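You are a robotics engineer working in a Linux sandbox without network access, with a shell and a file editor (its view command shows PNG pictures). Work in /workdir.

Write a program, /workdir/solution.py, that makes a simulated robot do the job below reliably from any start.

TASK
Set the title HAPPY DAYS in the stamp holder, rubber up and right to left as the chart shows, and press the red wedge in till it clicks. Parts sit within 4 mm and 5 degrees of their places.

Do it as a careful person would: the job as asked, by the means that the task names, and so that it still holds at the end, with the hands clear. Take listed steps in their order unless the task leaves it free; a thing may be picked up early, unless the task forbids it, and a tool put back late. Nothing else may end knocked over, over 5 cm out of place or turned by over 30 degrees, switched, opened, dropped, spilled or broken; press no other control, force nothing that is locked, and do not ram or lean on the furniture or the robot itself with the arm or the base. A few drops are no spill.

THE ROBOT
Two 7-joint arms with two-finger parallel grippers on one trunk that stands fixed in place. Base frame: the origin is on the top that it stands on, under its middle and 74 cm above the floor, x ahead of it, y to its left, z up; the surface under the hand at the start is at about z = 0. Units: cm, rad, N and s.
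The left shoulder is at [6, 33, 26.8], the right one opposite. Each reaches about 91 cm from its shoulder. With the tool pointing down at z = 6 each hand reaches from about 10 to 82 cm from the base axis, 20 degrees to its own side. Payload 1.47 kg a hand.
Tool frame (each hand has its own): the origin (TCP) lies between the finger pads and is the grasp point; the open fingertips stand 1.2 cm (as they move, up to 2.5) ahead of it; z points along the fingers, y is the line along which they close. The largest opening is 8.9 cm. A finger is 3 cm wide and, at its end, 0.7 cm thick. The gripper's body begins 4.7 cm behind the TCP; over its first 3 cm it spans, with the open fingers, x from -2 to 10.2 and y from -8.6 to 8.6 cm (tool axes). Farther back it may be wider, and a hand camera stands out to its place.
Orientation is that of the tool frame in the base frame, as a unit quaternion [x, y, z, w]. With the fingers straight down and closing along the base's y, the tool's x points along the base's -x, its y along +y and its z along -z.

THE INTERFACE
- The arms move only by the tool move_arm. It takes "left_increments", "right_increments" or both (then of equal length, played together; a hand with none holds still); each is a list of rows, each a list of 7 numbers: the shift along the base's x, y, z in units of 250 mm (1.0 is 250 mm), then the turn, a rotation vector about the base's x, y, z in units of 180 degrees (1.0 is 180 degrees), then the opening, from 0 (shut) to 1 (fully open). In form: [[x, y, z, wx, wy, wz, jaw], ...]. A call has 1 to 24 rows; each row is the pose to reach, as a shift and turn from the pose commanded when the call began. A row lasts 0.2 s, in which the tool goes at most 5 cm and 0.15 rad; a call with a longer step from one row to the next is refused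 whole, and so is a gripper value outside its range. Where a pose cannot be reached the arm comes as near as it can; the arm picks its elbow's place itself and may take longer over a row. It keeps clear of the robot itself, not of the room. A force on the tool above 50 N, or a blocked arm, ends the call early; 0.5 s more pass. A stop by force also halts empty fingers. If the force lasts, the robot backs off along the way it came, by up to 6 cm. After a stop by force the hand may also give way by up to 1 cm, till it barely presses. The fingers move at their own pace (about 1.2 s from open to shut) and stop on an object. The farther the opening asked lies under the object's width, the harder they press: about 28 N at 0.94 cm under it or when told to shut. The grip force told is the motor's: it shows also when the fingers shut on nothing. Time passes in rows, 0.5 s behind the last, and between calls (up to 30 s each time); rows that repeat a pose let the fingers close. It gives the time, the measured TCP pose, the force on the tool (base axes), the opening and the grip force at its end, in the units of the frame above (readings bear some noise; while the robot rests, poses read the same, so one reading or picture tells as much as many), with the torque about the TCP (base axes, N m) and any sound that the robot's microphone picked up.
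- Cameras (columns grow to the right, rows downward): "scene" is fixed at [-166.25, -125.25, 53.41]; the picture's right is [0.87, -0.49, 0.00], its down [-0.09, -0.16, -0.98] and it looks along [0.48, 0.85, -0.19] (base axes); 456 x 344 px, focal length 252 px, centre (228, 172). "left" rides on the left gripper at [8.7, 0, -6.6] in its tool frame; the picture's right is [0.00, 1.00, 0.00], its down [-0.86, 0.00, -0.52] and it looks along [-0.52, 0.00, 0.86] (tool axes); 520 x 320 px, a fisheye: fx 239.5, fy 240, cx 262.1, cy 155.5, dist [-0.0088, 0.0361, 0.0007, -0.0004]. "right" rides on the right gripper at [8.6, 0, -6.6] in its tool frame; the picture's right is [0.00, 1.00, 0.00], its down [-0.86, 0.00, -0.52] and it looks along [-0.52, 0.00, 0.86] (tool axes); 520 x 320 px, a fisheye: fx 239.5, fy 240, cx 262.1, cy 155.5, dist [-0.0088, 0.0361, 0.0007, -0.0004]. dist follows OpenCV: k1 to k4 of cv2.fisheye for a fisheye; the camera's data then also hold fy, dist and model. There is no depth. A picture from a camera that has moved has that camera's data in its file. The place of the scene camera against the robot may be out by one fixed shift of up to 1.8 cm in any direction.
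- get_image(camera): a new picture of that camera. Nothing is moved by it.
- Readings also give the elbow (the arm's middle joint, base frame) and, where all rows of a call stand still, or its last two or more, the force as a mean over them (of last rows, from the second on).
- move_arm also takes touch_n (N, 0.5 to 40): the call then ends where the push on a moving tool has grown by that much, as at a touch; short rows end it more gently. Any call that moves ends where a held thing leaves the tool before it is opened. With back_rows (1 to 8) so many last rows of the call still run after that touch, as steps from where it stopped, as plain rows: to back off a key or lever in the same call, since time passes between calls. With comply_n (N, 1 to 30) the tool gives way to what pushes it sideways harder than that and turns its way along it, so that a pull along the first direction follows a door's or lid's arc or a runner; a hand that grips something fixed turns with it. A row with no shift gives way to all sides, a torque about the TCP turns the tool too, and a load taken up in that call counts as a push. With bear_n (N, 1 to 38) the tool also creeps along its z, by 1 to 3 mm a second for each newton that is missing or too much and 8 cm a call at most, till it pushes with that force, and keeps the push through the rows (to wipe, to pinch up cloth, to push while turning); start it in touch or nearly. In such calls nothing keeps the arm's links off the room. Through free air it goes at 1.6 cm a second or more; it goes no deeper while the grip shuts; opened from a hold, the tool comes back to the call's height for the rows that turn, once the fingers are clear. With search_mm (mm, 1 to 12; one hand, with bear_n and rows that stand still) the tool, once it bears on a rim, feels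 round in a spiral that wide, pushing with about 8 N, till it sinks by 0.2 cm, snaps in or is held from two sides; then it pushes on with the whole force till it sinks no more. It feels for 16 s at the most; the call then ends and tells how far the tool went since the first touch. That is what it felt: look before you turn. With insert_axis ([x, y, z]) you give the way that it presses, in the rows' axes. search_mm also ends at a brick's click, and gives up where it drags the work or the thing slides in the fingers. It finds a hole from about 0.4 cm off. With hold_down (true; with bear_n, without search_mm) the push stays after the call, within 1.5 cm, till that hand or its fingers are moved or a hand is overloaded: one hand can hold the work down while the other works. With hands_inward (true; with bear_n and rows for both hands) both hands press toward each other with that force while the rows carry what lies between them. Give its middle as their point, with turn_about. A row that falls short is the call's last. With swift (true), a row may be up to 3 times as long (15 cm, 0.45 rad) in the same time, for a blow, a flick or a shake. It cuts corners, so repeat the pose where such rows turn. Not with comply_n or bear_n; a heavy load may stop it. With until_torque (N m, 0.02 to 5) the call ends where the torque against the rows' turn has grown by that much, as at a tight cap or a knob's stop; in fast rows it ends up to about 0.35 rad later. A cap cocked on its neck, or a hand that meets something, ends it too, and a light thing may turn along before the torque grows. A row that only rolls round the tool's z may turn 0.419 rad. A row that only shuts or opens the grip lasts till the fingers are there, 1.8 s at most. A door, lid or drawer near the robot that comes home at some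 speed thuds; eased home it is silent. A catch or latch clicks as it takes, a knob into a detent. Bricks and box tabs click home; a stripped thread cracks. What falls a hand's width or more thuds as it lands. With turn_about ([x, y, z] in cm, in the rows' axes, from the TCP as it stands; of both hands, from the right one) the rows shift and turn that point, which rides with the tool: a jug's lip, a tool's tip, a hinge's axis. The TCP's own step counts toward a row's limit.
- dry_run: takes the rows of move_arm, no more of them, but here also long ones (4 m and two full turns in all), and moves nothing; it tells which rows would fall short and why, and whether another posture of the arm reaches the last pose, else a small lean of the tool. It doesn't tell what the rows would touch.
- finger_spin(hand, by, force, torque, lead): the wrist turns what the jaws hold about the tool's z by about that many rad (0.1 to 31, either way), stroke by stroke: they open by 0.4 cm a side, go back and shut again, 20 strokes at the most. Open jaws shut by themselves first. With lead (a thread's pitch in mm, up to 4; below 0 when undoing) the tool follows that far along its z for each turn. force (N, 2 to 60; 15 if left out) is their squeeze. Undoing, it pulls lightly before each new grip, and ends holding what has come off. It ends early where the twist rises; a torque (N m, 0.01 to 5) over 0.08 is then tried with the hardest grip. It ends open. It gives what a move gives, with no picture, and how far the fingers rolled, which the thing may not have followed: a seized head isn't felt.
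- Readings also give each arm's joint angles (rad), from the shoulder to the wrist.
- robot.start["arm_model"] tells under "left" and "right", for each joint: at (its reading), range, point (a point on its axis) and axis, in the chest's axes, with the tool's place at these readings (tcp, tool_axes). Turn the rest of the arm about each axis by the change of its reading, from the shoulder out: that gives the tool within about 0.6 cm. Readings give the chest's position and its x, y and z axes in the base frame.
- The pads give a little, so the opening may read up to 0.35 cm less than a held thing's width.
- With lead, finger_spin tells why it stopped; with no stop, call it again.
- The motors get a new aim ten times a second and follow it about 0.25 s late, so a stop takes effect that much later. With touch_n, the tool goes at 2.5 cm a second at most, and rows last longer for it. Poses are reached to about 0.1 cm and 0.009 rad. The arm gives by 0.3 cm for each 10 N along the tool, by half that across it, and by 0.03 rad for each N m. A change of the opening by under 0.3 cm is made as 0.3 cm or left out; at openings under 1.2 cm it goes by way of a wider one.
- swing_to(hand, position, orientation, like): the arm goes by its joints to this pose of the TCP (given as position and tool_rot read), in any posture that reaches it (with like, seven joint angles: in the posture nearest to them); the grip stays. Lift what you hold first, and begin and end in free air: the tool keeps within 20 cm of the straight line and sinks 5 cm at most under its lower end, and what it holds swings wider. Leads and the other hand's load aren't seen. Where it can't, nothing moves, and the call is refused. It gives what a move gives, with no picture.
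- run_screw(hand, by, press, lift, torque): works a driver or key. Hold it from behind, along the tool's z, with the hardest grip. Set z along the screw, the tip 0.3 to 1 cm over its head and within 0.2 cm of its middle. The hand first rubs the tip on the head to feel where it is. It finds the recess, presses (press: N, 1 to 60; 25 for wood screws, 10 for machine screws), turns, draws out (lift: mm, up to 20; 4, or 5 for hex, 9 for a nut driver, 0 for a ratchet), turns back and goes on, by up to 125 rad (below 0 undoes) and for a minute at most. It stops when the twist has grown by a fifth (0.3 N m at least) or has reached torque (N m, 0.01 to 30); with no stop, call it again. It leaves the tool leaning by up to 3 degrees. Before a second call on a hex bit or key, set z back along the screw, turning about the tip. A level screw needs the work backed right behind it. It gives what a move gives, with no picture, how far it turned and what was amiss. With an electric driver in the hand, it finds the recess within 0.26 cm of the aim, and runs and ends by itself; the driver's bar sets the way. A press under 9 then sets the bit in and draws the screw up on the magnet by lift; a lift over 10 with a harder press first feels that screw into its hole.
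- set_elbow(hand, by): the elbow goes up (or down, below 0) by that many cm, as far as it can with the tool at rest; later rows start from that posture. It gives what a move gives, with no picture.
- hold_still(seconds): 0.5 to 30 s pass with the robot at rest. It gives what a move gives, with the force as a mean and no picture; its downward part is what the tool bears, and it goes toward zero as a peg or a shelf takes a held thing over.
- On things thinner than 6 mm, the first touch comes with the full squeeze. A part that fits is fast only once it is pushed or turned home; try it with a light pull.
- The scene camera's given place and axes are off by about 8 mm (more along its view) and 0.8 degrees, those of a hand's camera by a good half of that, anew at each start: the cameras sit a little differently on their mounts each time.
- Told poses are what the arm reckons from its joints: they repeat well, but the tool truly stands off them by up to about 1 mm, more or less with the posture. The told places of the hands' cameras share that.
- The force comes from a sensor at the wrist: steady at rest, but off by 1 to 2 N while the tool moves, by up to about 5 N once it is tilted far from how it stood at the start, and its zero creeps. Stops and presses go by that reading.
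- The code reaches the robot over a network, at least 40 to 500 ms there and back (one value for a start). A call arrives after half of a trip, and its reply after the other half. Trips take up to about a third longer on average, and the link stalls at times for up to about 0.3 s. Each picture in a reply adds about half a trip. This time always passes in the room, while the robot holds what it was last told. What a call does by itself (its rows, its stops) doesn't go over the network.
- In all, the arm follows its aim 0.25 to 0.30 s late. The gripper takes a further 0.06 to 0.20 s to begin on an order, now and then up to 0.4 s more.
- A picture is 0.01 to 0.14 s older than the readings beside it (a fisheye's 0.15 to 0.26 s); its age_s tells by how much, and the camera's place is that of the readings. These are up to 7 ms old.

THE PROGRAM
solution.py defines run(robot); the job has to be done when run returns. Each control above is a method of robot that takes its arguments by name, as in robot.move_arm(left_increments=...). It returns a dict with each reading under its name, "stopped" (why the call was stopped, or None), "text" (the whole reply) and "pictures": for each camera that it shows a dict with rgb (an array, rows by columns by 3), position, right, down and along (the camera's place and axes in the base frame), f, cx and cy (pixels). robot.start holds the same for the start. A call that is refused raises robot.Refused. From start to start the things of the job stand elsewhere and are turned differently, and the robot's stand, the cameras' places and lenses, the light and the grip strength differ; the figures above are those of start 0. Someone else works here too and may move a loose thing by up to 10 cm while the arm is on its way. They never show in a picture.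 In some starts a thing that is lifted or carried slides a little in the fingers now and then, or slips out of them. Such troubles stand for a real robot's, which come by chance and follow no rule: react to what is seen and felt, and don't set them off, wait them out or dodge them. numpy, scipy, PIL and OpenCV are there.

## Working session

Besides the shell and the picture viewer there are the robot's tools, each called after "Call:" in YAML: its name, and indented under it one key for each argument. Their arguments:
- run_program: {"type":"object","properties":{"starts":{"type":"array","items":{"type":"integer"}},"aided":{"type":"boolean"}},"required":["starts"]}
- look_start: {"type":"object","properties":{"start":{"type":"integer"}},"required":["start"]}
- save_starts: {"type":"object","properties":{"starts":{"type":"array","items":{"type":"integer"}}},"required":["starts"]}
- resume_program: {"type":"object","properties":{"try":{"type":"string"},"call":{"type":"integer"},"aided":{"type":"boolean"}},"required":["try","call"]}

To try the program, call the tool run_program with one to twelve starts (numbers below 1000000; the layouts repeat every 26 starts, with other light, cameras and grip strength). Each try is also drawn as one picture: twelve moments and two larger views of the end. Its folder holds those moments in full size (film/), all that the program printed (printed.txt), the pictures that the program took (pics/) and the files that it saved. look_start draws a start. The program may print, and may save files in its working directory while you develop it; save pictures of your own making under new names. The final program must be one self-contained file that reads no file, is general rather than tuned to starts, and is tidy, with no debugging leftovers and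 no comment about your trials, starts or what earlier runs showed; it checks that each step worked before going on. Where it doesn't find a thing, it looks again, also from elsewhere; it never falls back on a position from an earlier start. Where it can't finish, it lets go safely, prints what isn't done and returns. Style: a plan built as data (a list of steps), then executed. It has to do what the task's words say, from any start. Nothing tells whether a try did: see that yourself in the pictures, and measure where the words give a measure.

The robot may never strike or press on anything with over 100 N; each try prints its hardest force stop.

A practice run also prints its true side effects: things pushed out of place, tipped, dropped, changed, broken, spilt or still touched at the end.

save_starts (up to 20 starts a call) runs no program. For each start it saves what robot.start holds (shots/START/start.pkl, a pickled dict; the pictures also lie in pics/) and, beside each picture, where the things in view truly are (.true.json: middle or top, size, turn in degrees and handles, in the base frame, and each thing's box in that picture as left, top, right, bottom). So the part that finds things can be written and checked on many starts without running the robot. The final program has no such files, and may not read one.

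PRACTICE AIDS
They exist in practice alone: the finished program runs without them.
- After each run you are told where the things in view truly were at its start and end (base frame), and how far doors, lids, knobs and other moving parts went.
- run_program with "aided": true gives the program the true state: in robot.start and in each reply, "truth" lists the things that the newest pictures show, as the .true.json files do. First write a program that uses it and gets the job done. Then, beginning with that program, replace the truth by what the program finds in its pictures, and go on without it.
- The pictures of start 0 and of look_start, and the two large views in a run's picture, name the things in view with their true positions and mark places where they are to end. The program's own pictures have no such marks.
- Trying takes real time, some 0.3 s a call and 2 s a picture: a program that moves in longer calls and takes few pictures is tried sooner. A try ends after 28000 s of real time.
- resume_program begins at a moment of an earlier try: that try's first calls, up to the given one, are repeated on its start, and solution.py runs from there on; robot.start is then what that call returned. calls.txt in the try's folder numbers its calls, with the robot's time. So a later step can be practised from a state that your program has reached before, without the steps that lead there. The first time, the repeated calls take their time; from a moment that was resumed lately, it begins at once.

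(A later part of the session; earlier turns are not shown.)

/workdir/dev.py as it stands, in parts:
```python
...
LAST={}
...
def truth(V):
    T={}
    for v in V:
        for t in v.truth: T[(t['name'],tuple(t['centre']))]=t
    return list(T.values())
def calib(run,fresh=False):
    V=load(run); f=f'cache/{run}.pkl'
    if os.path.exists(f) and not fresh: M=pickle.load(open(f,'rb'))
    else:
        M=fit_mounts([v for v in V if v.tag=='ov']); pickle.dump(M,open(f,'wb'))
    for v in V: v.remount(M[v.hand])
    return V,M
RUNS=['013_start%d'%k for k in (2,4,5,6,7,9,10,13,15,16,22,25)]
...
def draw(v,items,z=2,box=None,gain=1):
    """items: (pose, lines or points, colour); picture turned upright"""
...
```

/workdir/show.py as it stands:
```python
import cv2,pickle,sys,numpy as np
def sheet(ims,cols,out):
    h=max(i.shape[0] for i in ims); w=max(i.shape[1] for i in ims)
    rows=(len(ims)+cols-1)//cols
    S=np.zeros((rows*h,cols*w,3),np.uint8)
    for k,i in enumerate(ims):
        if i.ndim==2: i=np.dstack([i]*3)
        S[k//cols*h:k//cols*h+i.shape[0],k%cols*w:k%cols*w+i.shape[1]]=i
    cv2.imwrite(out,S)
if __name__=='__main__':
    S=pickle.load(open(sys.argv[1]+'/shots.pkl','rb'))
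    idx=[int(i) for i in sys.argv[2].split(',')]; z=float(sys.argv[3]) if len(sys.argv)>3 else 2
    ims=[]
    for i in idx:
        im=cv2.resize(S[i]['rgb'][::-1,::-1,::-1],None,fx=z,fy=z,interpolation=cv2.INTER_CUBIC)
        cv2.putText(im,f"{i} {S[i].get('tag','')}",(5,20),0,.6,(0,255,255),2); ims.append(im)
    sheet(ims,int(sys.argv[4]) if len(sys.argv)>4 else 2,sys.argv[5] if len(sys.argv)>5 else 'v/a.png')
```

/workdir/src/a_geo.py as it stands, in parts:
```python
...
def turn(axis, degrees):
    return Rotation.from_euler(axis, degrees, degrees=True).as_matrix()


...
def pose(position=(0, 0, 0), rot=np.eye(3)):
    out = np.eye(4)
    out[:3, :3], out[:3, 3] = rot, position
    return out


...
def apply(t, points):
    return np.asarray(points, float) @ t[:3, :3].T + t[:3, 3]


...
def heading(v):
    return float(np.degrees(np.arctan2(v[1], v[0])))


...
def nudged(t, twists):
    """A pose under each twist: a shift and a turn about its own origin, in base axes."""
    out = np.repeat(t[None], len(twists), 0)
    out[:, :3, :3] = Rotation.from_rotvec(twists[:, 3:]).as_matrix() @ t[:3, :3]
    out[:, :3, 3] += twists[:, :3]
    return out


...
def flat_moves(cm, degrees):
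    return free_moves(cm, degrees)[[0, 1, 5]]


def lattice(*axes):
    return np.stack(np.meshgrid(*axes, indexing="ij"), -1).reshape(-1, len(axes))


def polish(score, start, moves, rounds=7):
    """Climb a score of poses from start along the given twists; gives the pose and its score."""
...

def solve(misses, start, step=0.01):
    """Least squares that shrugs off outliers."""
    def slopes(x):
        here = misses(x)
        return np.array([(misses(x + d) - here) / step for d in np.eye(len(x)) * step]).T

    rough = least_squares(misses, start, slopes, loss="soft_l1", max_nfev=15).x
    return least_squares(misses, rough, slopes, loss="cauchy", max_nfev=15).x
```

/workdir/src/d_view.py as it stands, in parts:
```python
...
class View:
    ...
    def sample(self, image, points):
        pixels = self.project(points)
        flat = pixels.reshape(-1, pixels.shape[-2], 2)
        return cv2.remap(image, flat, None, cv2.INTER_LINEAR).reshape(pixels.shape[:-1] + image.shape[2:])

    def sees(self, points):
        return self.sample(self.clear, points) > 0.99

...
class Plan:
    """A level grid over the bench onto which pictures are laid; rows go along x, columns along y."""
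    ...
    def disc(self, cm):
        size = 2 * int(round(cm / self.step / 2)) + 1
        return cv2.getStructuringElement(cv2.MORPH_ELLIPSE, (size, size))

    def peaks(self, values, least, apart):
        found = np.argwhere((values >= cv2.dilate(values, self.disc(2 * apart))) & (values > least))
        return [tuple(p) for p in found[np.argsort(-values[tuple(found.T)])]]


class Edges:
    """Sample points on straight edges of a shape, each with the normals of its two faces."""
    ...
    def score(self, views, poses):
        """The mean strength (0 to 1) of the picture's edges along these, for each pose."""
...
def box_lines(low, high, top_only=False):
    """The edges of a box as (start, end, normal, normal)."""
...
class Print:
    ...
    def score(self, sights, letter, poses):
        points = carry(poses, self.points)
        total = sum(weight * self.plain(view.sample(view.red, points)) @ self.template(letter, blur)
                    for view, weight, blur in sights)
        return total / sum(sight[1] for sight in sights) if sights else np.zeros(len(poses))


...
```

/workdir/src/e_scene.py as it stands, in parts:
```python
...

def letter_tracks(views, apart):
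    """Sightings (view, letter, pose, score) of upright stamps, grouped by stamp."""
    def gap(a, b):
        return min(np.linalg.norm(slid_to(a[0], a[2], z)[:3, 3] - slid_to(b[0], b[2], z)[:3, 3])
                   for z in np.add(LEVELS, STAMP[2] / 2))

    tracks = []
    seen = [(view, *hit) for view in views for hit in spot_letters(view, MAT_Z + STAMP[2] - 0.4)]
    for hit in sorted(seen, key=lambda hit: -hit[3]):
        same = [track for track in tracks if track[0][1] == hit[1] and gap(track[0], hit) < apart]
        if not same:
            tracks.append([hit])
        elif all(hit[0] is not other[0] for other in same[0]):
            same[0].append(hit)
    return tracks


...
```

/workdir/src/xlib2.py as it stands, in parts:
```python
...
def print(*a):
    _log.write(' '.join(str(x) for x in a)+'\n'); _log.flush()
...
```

View /workdir/v/a.png

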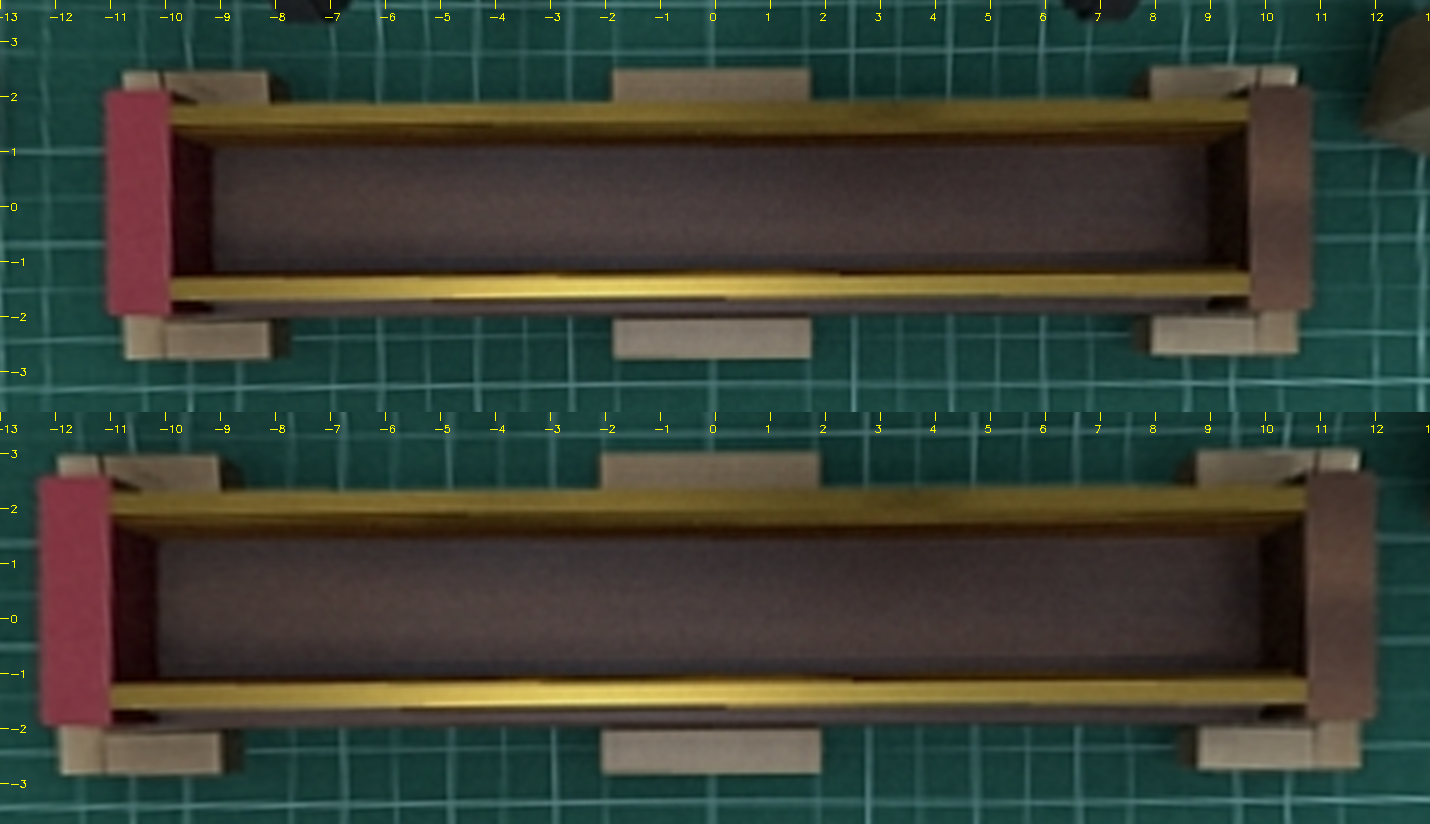

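View /workdir/v/b.png

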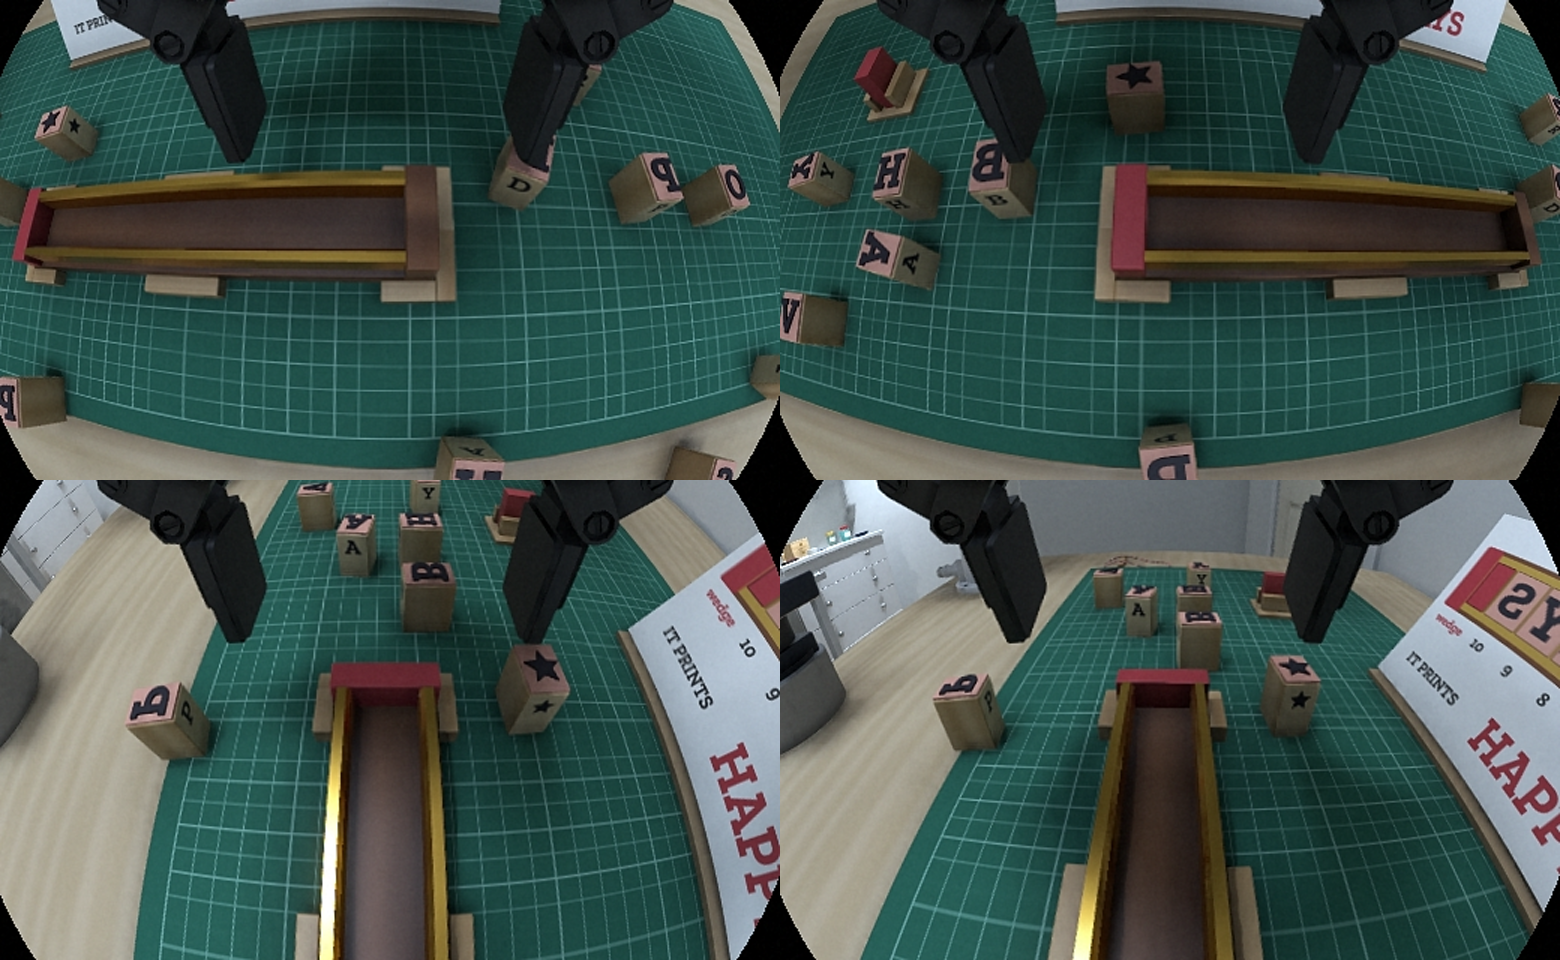

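```bash
cd /workdir && cat > t7.py <<'E'
from dev import *
V,M=calib('004_start0')
S=pose((40,14.5,1.4),turn('z',-90)); W=pose((40,14.5,3.35),turn('z',-90))
st=box_lines((-2,-1.8,0),(2,1.8,.4),True)+box_lines((.7,-1.5,0),(1.3,1.5,1.8),True)+box_lines((-1.3,-1.5,0),(-.7,1.5,1.8),True)
ims=[draw(V[i],[(S,st,(0,255,255))],z,((40,14.5,3),500,500),1.6) for i,z in ((8,5),(9,6),(10,8))]
V,M=calib('013_start7')
w=[t for t in truth(V) if t['name']=='red wedge'][0]; print(w)
ims+=[draw(V[i],[],8,(w['centre'],500,500),1.6) for i in (6,7)]
C=pose((48.5,-7,1.4),turn('z',-90))
ch=[((x,y0,z0),(x,y1,z1)) for x in (-16,16) for y0,z0,y1,z1 in ((-4.2,0,4.2,0),(-4.2,0,3,12.7),(4.2,0,4.2,12.7))]+[((-16,-4.2,0),(16,-4.2,0)),((-16,3,12.7),(16,3,12.7))]
ims+=[draw(V[7],[(C,ch,(0,255,255))],3,((48.5,9,7),500,500),1.2)]
sheet(ims,3,'v/a.png')
E
python3 t7.py
```

```text
{'name': 'red wedge', 'centre': [43.7, 25.8, 3.0], 'size': [1.2, 2.3, 3.1], 'yaw': -50.0, 'tilt': 0, 'foot_top_z': [1.4, 4.5]}
```

View /workdir/v/a.png

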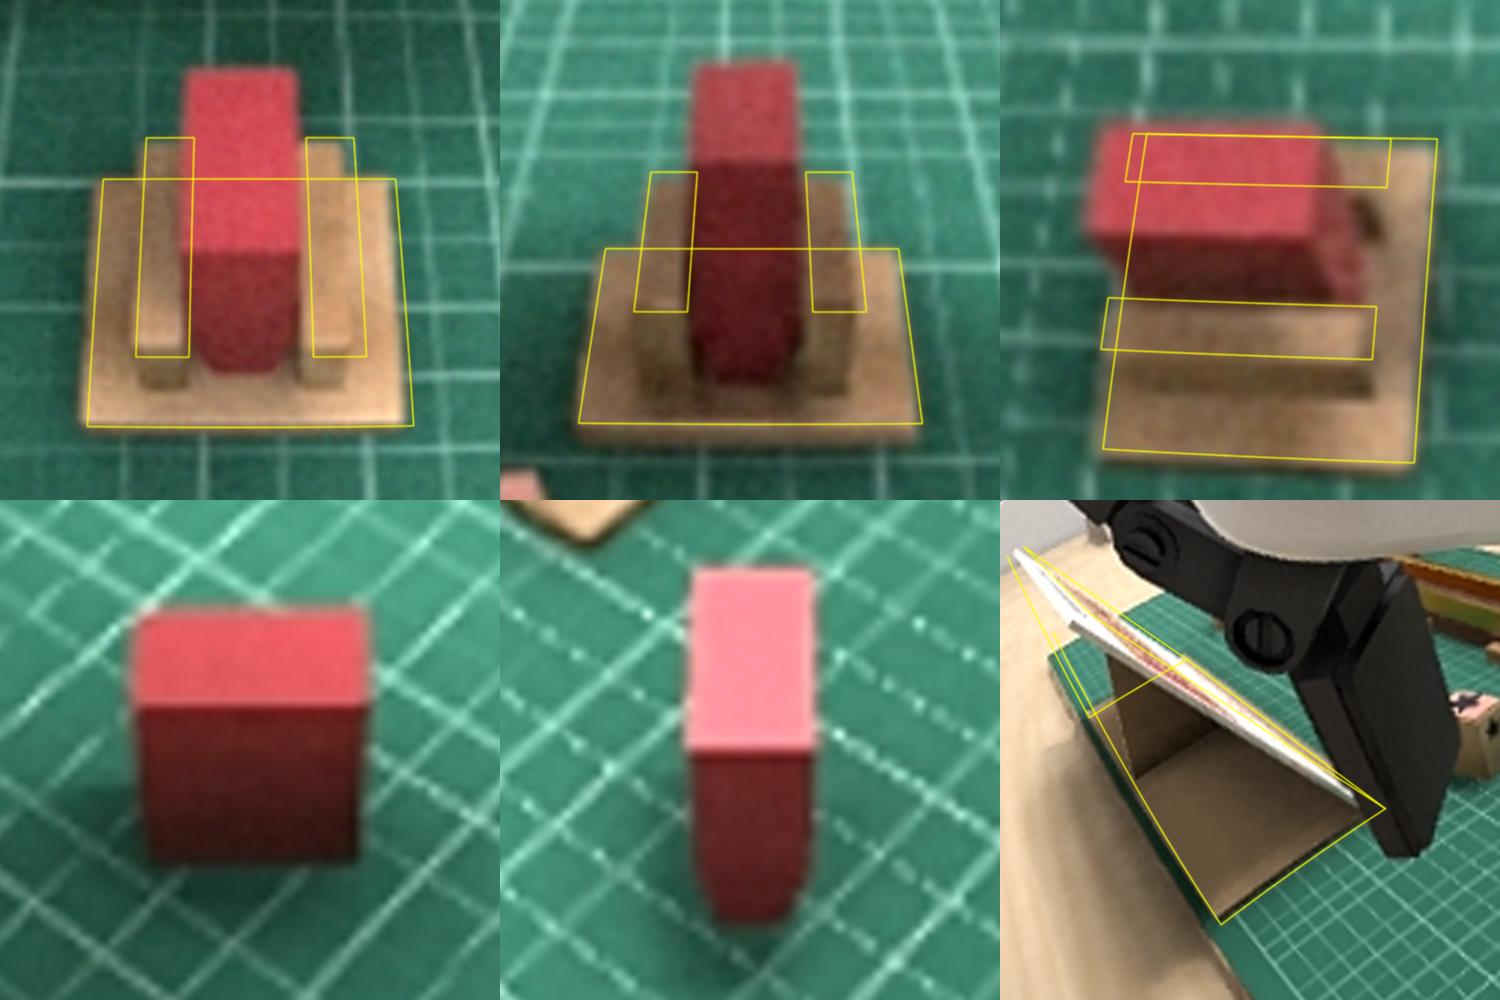

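```bash
cd /workdir && cat > src/c_shapes.py <<'E'


# ------------------------------------------------------------ known shapes
# A thing's own frame: x along the row toward its start, y toward the letters' heads, z up.
# Parts have their origin in the middle, fixtures on the mat under their middle.

STAMP = np.array([1.8, 2.4, 3.3])
WEDGE = np.array([1.2, 2.3, 3.1])
WEDGE_CORNERS = np.r_[corners((-0.6, -1.15, -0.65), WEDGE / 2), corners((-0.35, -1.15, -1.55), (0.35, 1.15, -0.65))]
FACE_Z, LABEL_Z, LABEL_SCALE = 1.6, 0.58, 0.54
MAT_Z, FLOOR_Z, RAIL_Z = 1.4, 2.55, 4.0
CHANNEL_HALF = np.array([9.75, 1.28])

OPEN = 8.9
PAD_HALF = 1.5
CAMERA_AT = np.array([8.65, 0.0, -6.6])
CAMERA_ALONG = np.array([-0.517, 0.0, 0.856])


def both_sides(axis, *boxes):
    """Boxes (low, high) together with their mirror images along an axis."""
    flip = np.where(np.arange(3) == axis, -1, 1)
    return [np.sort(np.multiply(box, sign), 0) for sign in (1, flip) for box in boxes]


FIXTURES = {
    "board": [((-42, -16.5, -MAT_Z), (42, 16.5, 0))],
    "holder": both_sides(0, ((9.75, -2.05, 0), (10.95, 2.05, 2.6)), ((8.9, -2.9, 0), (11.8, 2.9, 0.9)))
    + both_sides(1, ((-9.75, 1.3, 0), (9.75, 1.78, 2.6)), ((-2, 2.1, 0), (2, 2.9, 0.9)))
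    + [((-9.75, -1.3, 0), (9.75, 1.3, FLOOR_Z - MAT_Z))],
    "chart": [((-16, -4.2, 0), (16, 4.2, 0.5))],
    "stand": [((-2, -1.8, 0), (2, 1.8, 0.4))] + both_sides(0, ((0.65, -1.4, 0), (1.25, 1.4, 1.8))),
}
CHART_CARD = pose((0, -0.5, 6.5), turn("x", 62)), np.array([16, 7.0, 0.4])


def tip_ahead(opening):
    """How far the fingertips stand ahead of the TCP: they ride on links 5.5 cm long."""
    return float(np.sqrt(5.5 ** 2 - (opening / 2 - 0.9) ** 2) - 3.0)


def finger_boxes(opening):
    """Tip, blade, knuckle and link of both fingers as (low, high) corners in the tool frame."""
    pad, tip = opening / 2, tip_ahead(opening)
    return both_sides(1, ((-1.5, pad, tip - 1.8), (1.5, pad + 0.72, tip)),
                      ((-1.6, pad, tip - 4.0), (1.6, pad + 1.4, tip - 1.8)),
                      ((-1.7, pad, tip - 5.4), (1.7, pad + 2.4, tip - 4.0)),
                      ((-1.9, 1.0, tip - 8.5), (1.9, pad + 3.8, tip - 5.4)))


@dataclass(eq=False)
class Part:
    """A stamp, named by its letter or "?", or the wedge; sure once its way round is known."""

    name: str
    pose: np.ndarray
    sure: bool = True

    @property
    def size(self):
        return WEDGE if self.name == "wedge" else STAMP

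    @property
    def at(self):
        return self.pose[:3, 3]

    @property
    def corners(self):
        return apply(self.pose, corners(-self.size / 2, self.size / 2))

    @property
    def upright(self):
        return self.pose[2, 2] > 0.85
E
python3 - <<'E'
s=open('/workdir/src/a_geo.py').read()
s=s.replace('''def solve(misses''','''def comb(score, start, reach, step, yaws):
    """The best of level shifts and turns of a pose, polished."""
    span = np.arange(-reach, reach + 1e-6, step)
    poses = nudged(start, lattice(span, span, [0], [0], [0], np.radians(yaws)))
    return polish(score, poses[np.argmax(score(poses))], flat_moves(step / 2, (yaws[1] - yaws[0]) / 3), 5)


def apart(a, b):
    """The level distance between two points."""
    return float(np.hypot(a[0] - b[0], a[1] - b[1]))


def solve(misses''')
open('/workdir/src/a_geo.py','w').write(s)
s=open('/workdir/src/e_scene.py').read()
s=s.replace('def letter_tracks(views, apart):','def letter_tracks(views, within):').replace('< apart]','< within]')
s+='''
# ---------------------------------------------------- finding the fixtures

@lru_cache(maxsize=None)
def fixture_edges(name):
    lines = [line for box in FIXTURES[name] for line in box_lines(*box, top_only=True)]
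    return Edges(lines, 2.0 if name == "board" else 0.6)


def find_fixtures(views):
    """Poses of the board and of what stands on it, from where the green mat shows; None if one is missing."""
    plan = Plan((-5, -75), (75, 75), 0.2)
    ground = plan.at(MAT_Z)
    green, count = np.zeros((2, *ground.shape[:2]), np.float32)
    for view in views:
        seen = view.sees(ground) & (np.linalg.norm(plan.xy - view.eye[:2], axis=2) < 1.5 * view.eye[2])
        green += seen * view.sample(view.green, ground)
        count += seen
    green /= np.maximum(count, 1)
    patches = ndimage.label(cv2.morphologyEx(green, cv2.MORPH_OPEN, plan.disc(1.0)) > 0.5)[0]
    sizes = np.bincount(patches.ravel(), minlength=2)[1:]
    if sizes.max() * plan.step ** 2 < 1000:
        return None
    box = cv2.boxPoints(cv2.minAreaRect(plan.xy[patches == 1 + sizes.argmax()].astype(np.float32)))
    side = max(box[1] - box[0], box[2] - box[1], key=np.linalg.norm)
    board = pose((*box.mean(0), MAT_Z), turn("z", heading(-side * np.sign(side[1]))))

    def fitted(name, start):
        return comb(lambda p: fixture_edges(name).score(views, p), start, 0.8, 0.2, (-1.0, 0.0, 1.0))

    found = {"board": fitted("board", board)[0]}
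    local = Plan(*FIXTURES["board"][0], plan.step)
    places = apply(found["board"], local.at(0))
    covered = 1 - ndimage.map_coordinates(green, np.moveaxis((places[..., :2] - plan.low) / plan.step, -1, 0), order=1)
    for name in ("holder", "chart", "stand"):
        inner = np.round(np.ptp(np.reshape(FIXTURES[name], (-1, 3)), axis=0)[:2] / plan.step).astype(int) | 1
        sums = [ndimage.uniform_filter(covered, size, mode="constant", cval=0.7) * size.prod() for size in (inner, inner + 12)]
        contrast = sums[0] / inner.prod() - (sums[1] - sums[0]) / ((inner + 12).prod() - inner.prod())
        fits = [fitted(name, pose(places[peak], found["board"][:3, :3])) for peak in local.peaks(contrast, 0.7 * contrast.max(), 3)[:4]]
        LAST[name]=[(f[0][:2,3].round(1).tolist(),round(f[1],2)) for f in fits]+[contrast.max()]  #DEV
        if not fits:
            return None
        found[name] = max(fits, key=lambda fit: fit[1])[0]
    return found
'''
open('/workdir/src/e_scene.py','w').write(s)
E
cat > t8.py <<'E'
from dev import *
for r in RUNS+['010_start70','009_start44','006_start0']:
    V,M=calib(r); V=[v for v in V if v.tag=='ov']; t0=time.time()
    F=find_fixtures(V); T={t['name'].split()[-1]:t for t in truth(V)}
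    print(r,'%.1f'%(time.time()-t0),*[f"{k} {F[k][:2,3]-T[k]['centre'][:2]} {heading(F[k][:3,0])+90:.1f}" for k in F])
    print('     ',[[x[1] if isinstance(x,tuple) else round(float(x),2) for x in LAST[k]] for k in ('holder','chart','stand')])
E
python3 t8.py
```

```text
013_start2 1.3 board [ 0.23 -0.08] 0.0 holder [0.05 0.07] -0.1 chart [0.76 0.05] 0.1 stand [-0.01 -0.07] -0.3
      [[0.51, 0.74], [0.56, 0.12, 0.11, 0.56], [0.46, 0.8]]
013_start4 1.1 board [0.19 0.06] 0.0 holder [0.01 0.04] 0.1 chart [ 0.68 -0.07] 0.2 stand [-0.02 -0.03] 0.5
      [[0.54, 0.74], [0.58, 0.11, 0.1, 0.56], [0.52, 0.83]]
013_start5 1.1 board [0.15 0.1 ] -0.1 holder [0.02 0.03] -0.1 chart [ 0.72 -0.05] 0.0 stand [0.05 0.03] 0.1
      [[0.58, 0.71], [0.6, 0.2, 0.59], [0.57, 0.84]]
013_start6 1.1 board [ 0.21 -0.08] -0.0 holder [0.04 0.02] -0.1 chart [0.75 0.08] 0.0 stand [ 0.07 -0.09] 0.5
      [[0.58, 0.75], [0.61, 0.11, 0.57], [0.54, 0.16, 0.75]]
013_start7 0.9 board [ 0.13 -0.07] 0.1 holder [-0.04  0.02] -0.1 chart [0.68 0.1 ] 0.1 stand [-0.02 -0.07] -0.5
      [[0.55, 0.75], [0.57, 0.12, 0.58], [0.53, 0.87]]
013_start9 1.0 board [0.22 0.08] -0.1 holder [0.09 0.05] -0.3 chart [0.81 0.01] 0.3 stand [0.08 0.02] 0.7
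      [[0.5, 0.74], [0.55, 0.17, 0.57], [0.49, 0.14, 0.72]]
013_start10 1.1 board [0.13 0.09] 0.1 holder [0.01 0.1 ] -0.0 chart [-0.05  0.08] 0.1 stand [-0.05  0.12] 0.0
      [[0.58, 0.74], [0.52, 0.12, 0.13, 0.12, 0.53], [0.55, 0.82]]
013_start13 1.1 board [ 0.13 -0.03] -0.1 holder [-0.02 -0.  ] -0.1 chart [ 0.64 -0.  ] -0.1 stand [ 0.   -0.05] -0.6
      [[0.54, 0.74], [0.56, 0.12, 0.12, 0.12, 0.58], [0.51, 0.85]]
013_start15 0.9 board [0.13 0.07] 0.2 holder [-0.02  0.05] 0.2 chart [0.6  0.03] 0.2 stand [-0.15 -0.02] 0.2
      [[0.56, 0.76], [0.59, 0.11, 0.56], [0.43, 0.79]]
013_start16 0.9 board [ 0.13 -0.02] -0.0 holder [0.01 0.03] -0.0 chart [0.69 0.05] 0.0 stand [-0.05 -0.03] -0.1
      [[0.56, 0.74], [0.58, 0.18, 0.51], [0.53, 0.76]]
013_start22 1.0 board [0.1  0.05] 0.0 holder [-0.    0.03] 0.1 chart [-0.13 -0.02] 0.0 stand [-0.02  0.05] -0.6
      [[0.61, 0.74], [0.54, 0.16, 0.13, 0.59], [0.6, 0.88]]
013_start25 1.1 board [0.18 0.02] 0.1 holder [0.04 0.03] 0.1 chart [0.73 0.03] 0.1 stand [-0.01  0.02] 0.7
      [[0.58, 0.74], [0.6, 0.13, 0.14, 0.12, 0.57], [0.54, 0.71]]
010_start70 0.9 board [ 0.22 -0.16] -0.2 holder [ 0.02 -0.02] -0.2 chart [ 0.76 -0.08] -0.2 stand [ 0.12 -0.08] -0.3
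      [[0.6, 0.73], [0.46, 0.39, 0.19, 0.23, 0.51], [0.54, 0.86]]
009_start44 0.9 board [ 0.22 -0.09] 0.1 holder [0.01 0.03] -0.1 chart [0.78 0.03] 0.2 stand [ 0.   -0.02] 0.4
      [[0.59, 0.73], [0.53, 0.19, 0.46, 0.24, 0.49], [0.55, 0.21, 0.83]]
006_start0 0.9 board [0.19 0.02] 0.1 holder [0.07 0.  ] 0.2 chart [0.95 0.15] 0.4 stand [0.02 0.09] 0.1
      [[0.61, 0.76], [0.16, 0.15, 0.11, 0.47, 0.46], [0.44, 0.22, 0.79]]
```

```bash
cd /workdir && cat > t9.py <<'E'
from dev import *
D=[]
for r in RUNS:
    V,M=calib(r); T={t['name'].split()[-1]:t for t in truth(V)}
    D.append(([v for v in V if v.tag=='ov'],{k:pose((*T[k]['centre'][:2],1.4),turn('z',-90)) for k in ('chart','board','holder')}))
def scan(k,line,ax1,r1,ax2,r2,n=3):
    E=Edges([(*line,(0,0,1),(0,-1,0))],1.5); g=lattice(r1,r2); tot=0
    for V,F in D:
        P=np.array([F[k]@pose(np.eye(3)[ax1]*a+np.eye(3)[ax2]*b) for a,b in g]); tot=tot+E.score(V,P)
    m=(tot/len(D)).reshape(len(r1),len(r2)); pk=np.argwhere(m>=ndimage.maximum_filter(m,5))
    pk=sorted(pk,key=lambda p:-m[tuple(p)])[:n]
    print(k,line,[(round(float(r1[i]),2),round(float(r2[j]),2),round(float(m[i,j]),2)) for i,j in pk])
A=np.arange
scan('chart',((-15,0,0),(15,0,0)),1,A(-5,-2.5,.05),2,A(-.3,1.6,.1))
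scan('chart',((-15,0,0),(15,0,0)),1,A(0,5,.1),2,A(11,14,.1))
scan('board',((-40,0,0),(40,0,0)),1,A(-17.2,-15.8,.05),2,A(-1.8,.5,.1))
scan('board',((-40,0,0),(40,0,0)),1,A(15.8,17.2,.05),2,A(-1.8,.5,.1))
scan('board',((0,-15,0),(0,15,0)),0,A(41.3,42.7,.05),2,A(-1.8,.5,.1))
scan('holder',((-8,0,0),(8,0,0)),1,A(-2.3,-1,.04),2,A(1,3,.08),5)
scan('holder',((-8,0,0),(8,0,0)),1,A(1,2.3,.04),2,A(1,3,.08),5)
E
python3 t9.py
```

```text
chart ((-15, 0, 0), (15, 0, 0)) [(-3.5, 0.6, 0.65), (-4.2, 0.4, 0.64), (-2.85, 1.5, 0.25)]
chart ((-15, 0, 0), (15, 0, 0)) [(1.4, 11.0, 0.69), (0.0, 12.1, 0.64), (4.0, 12.5, 0.52)]
board ((-40, 0, 0), (40, 0, 0)) [(-16.3, 0.0, 0.65), (-17.2, 0.2, 0.14)]
board ((-40, 0, 0), (40, 0, 0)) [(16.1, 0.3, 0.6), (16.35, 0.0, 0.59)]
board ((0, -15, 0), (0, 15, 0)) [(41.8, 0.0, 0.7)]
holder ((-8, 0, 0), (8, 0, 0)) [(-1.34, 2.44, 0.71), (-1.58, 1.4, 0.65), (-1.82, 2.68, 0.61), (-1.94, 1.0, 0.6)]
holder ((-8, 0, 0), (8, 0, 0)) [(1.56, 1.4, 0.7), (1.36, 2.6, 0.67), (1.8, 2.6, 0.65)]
```

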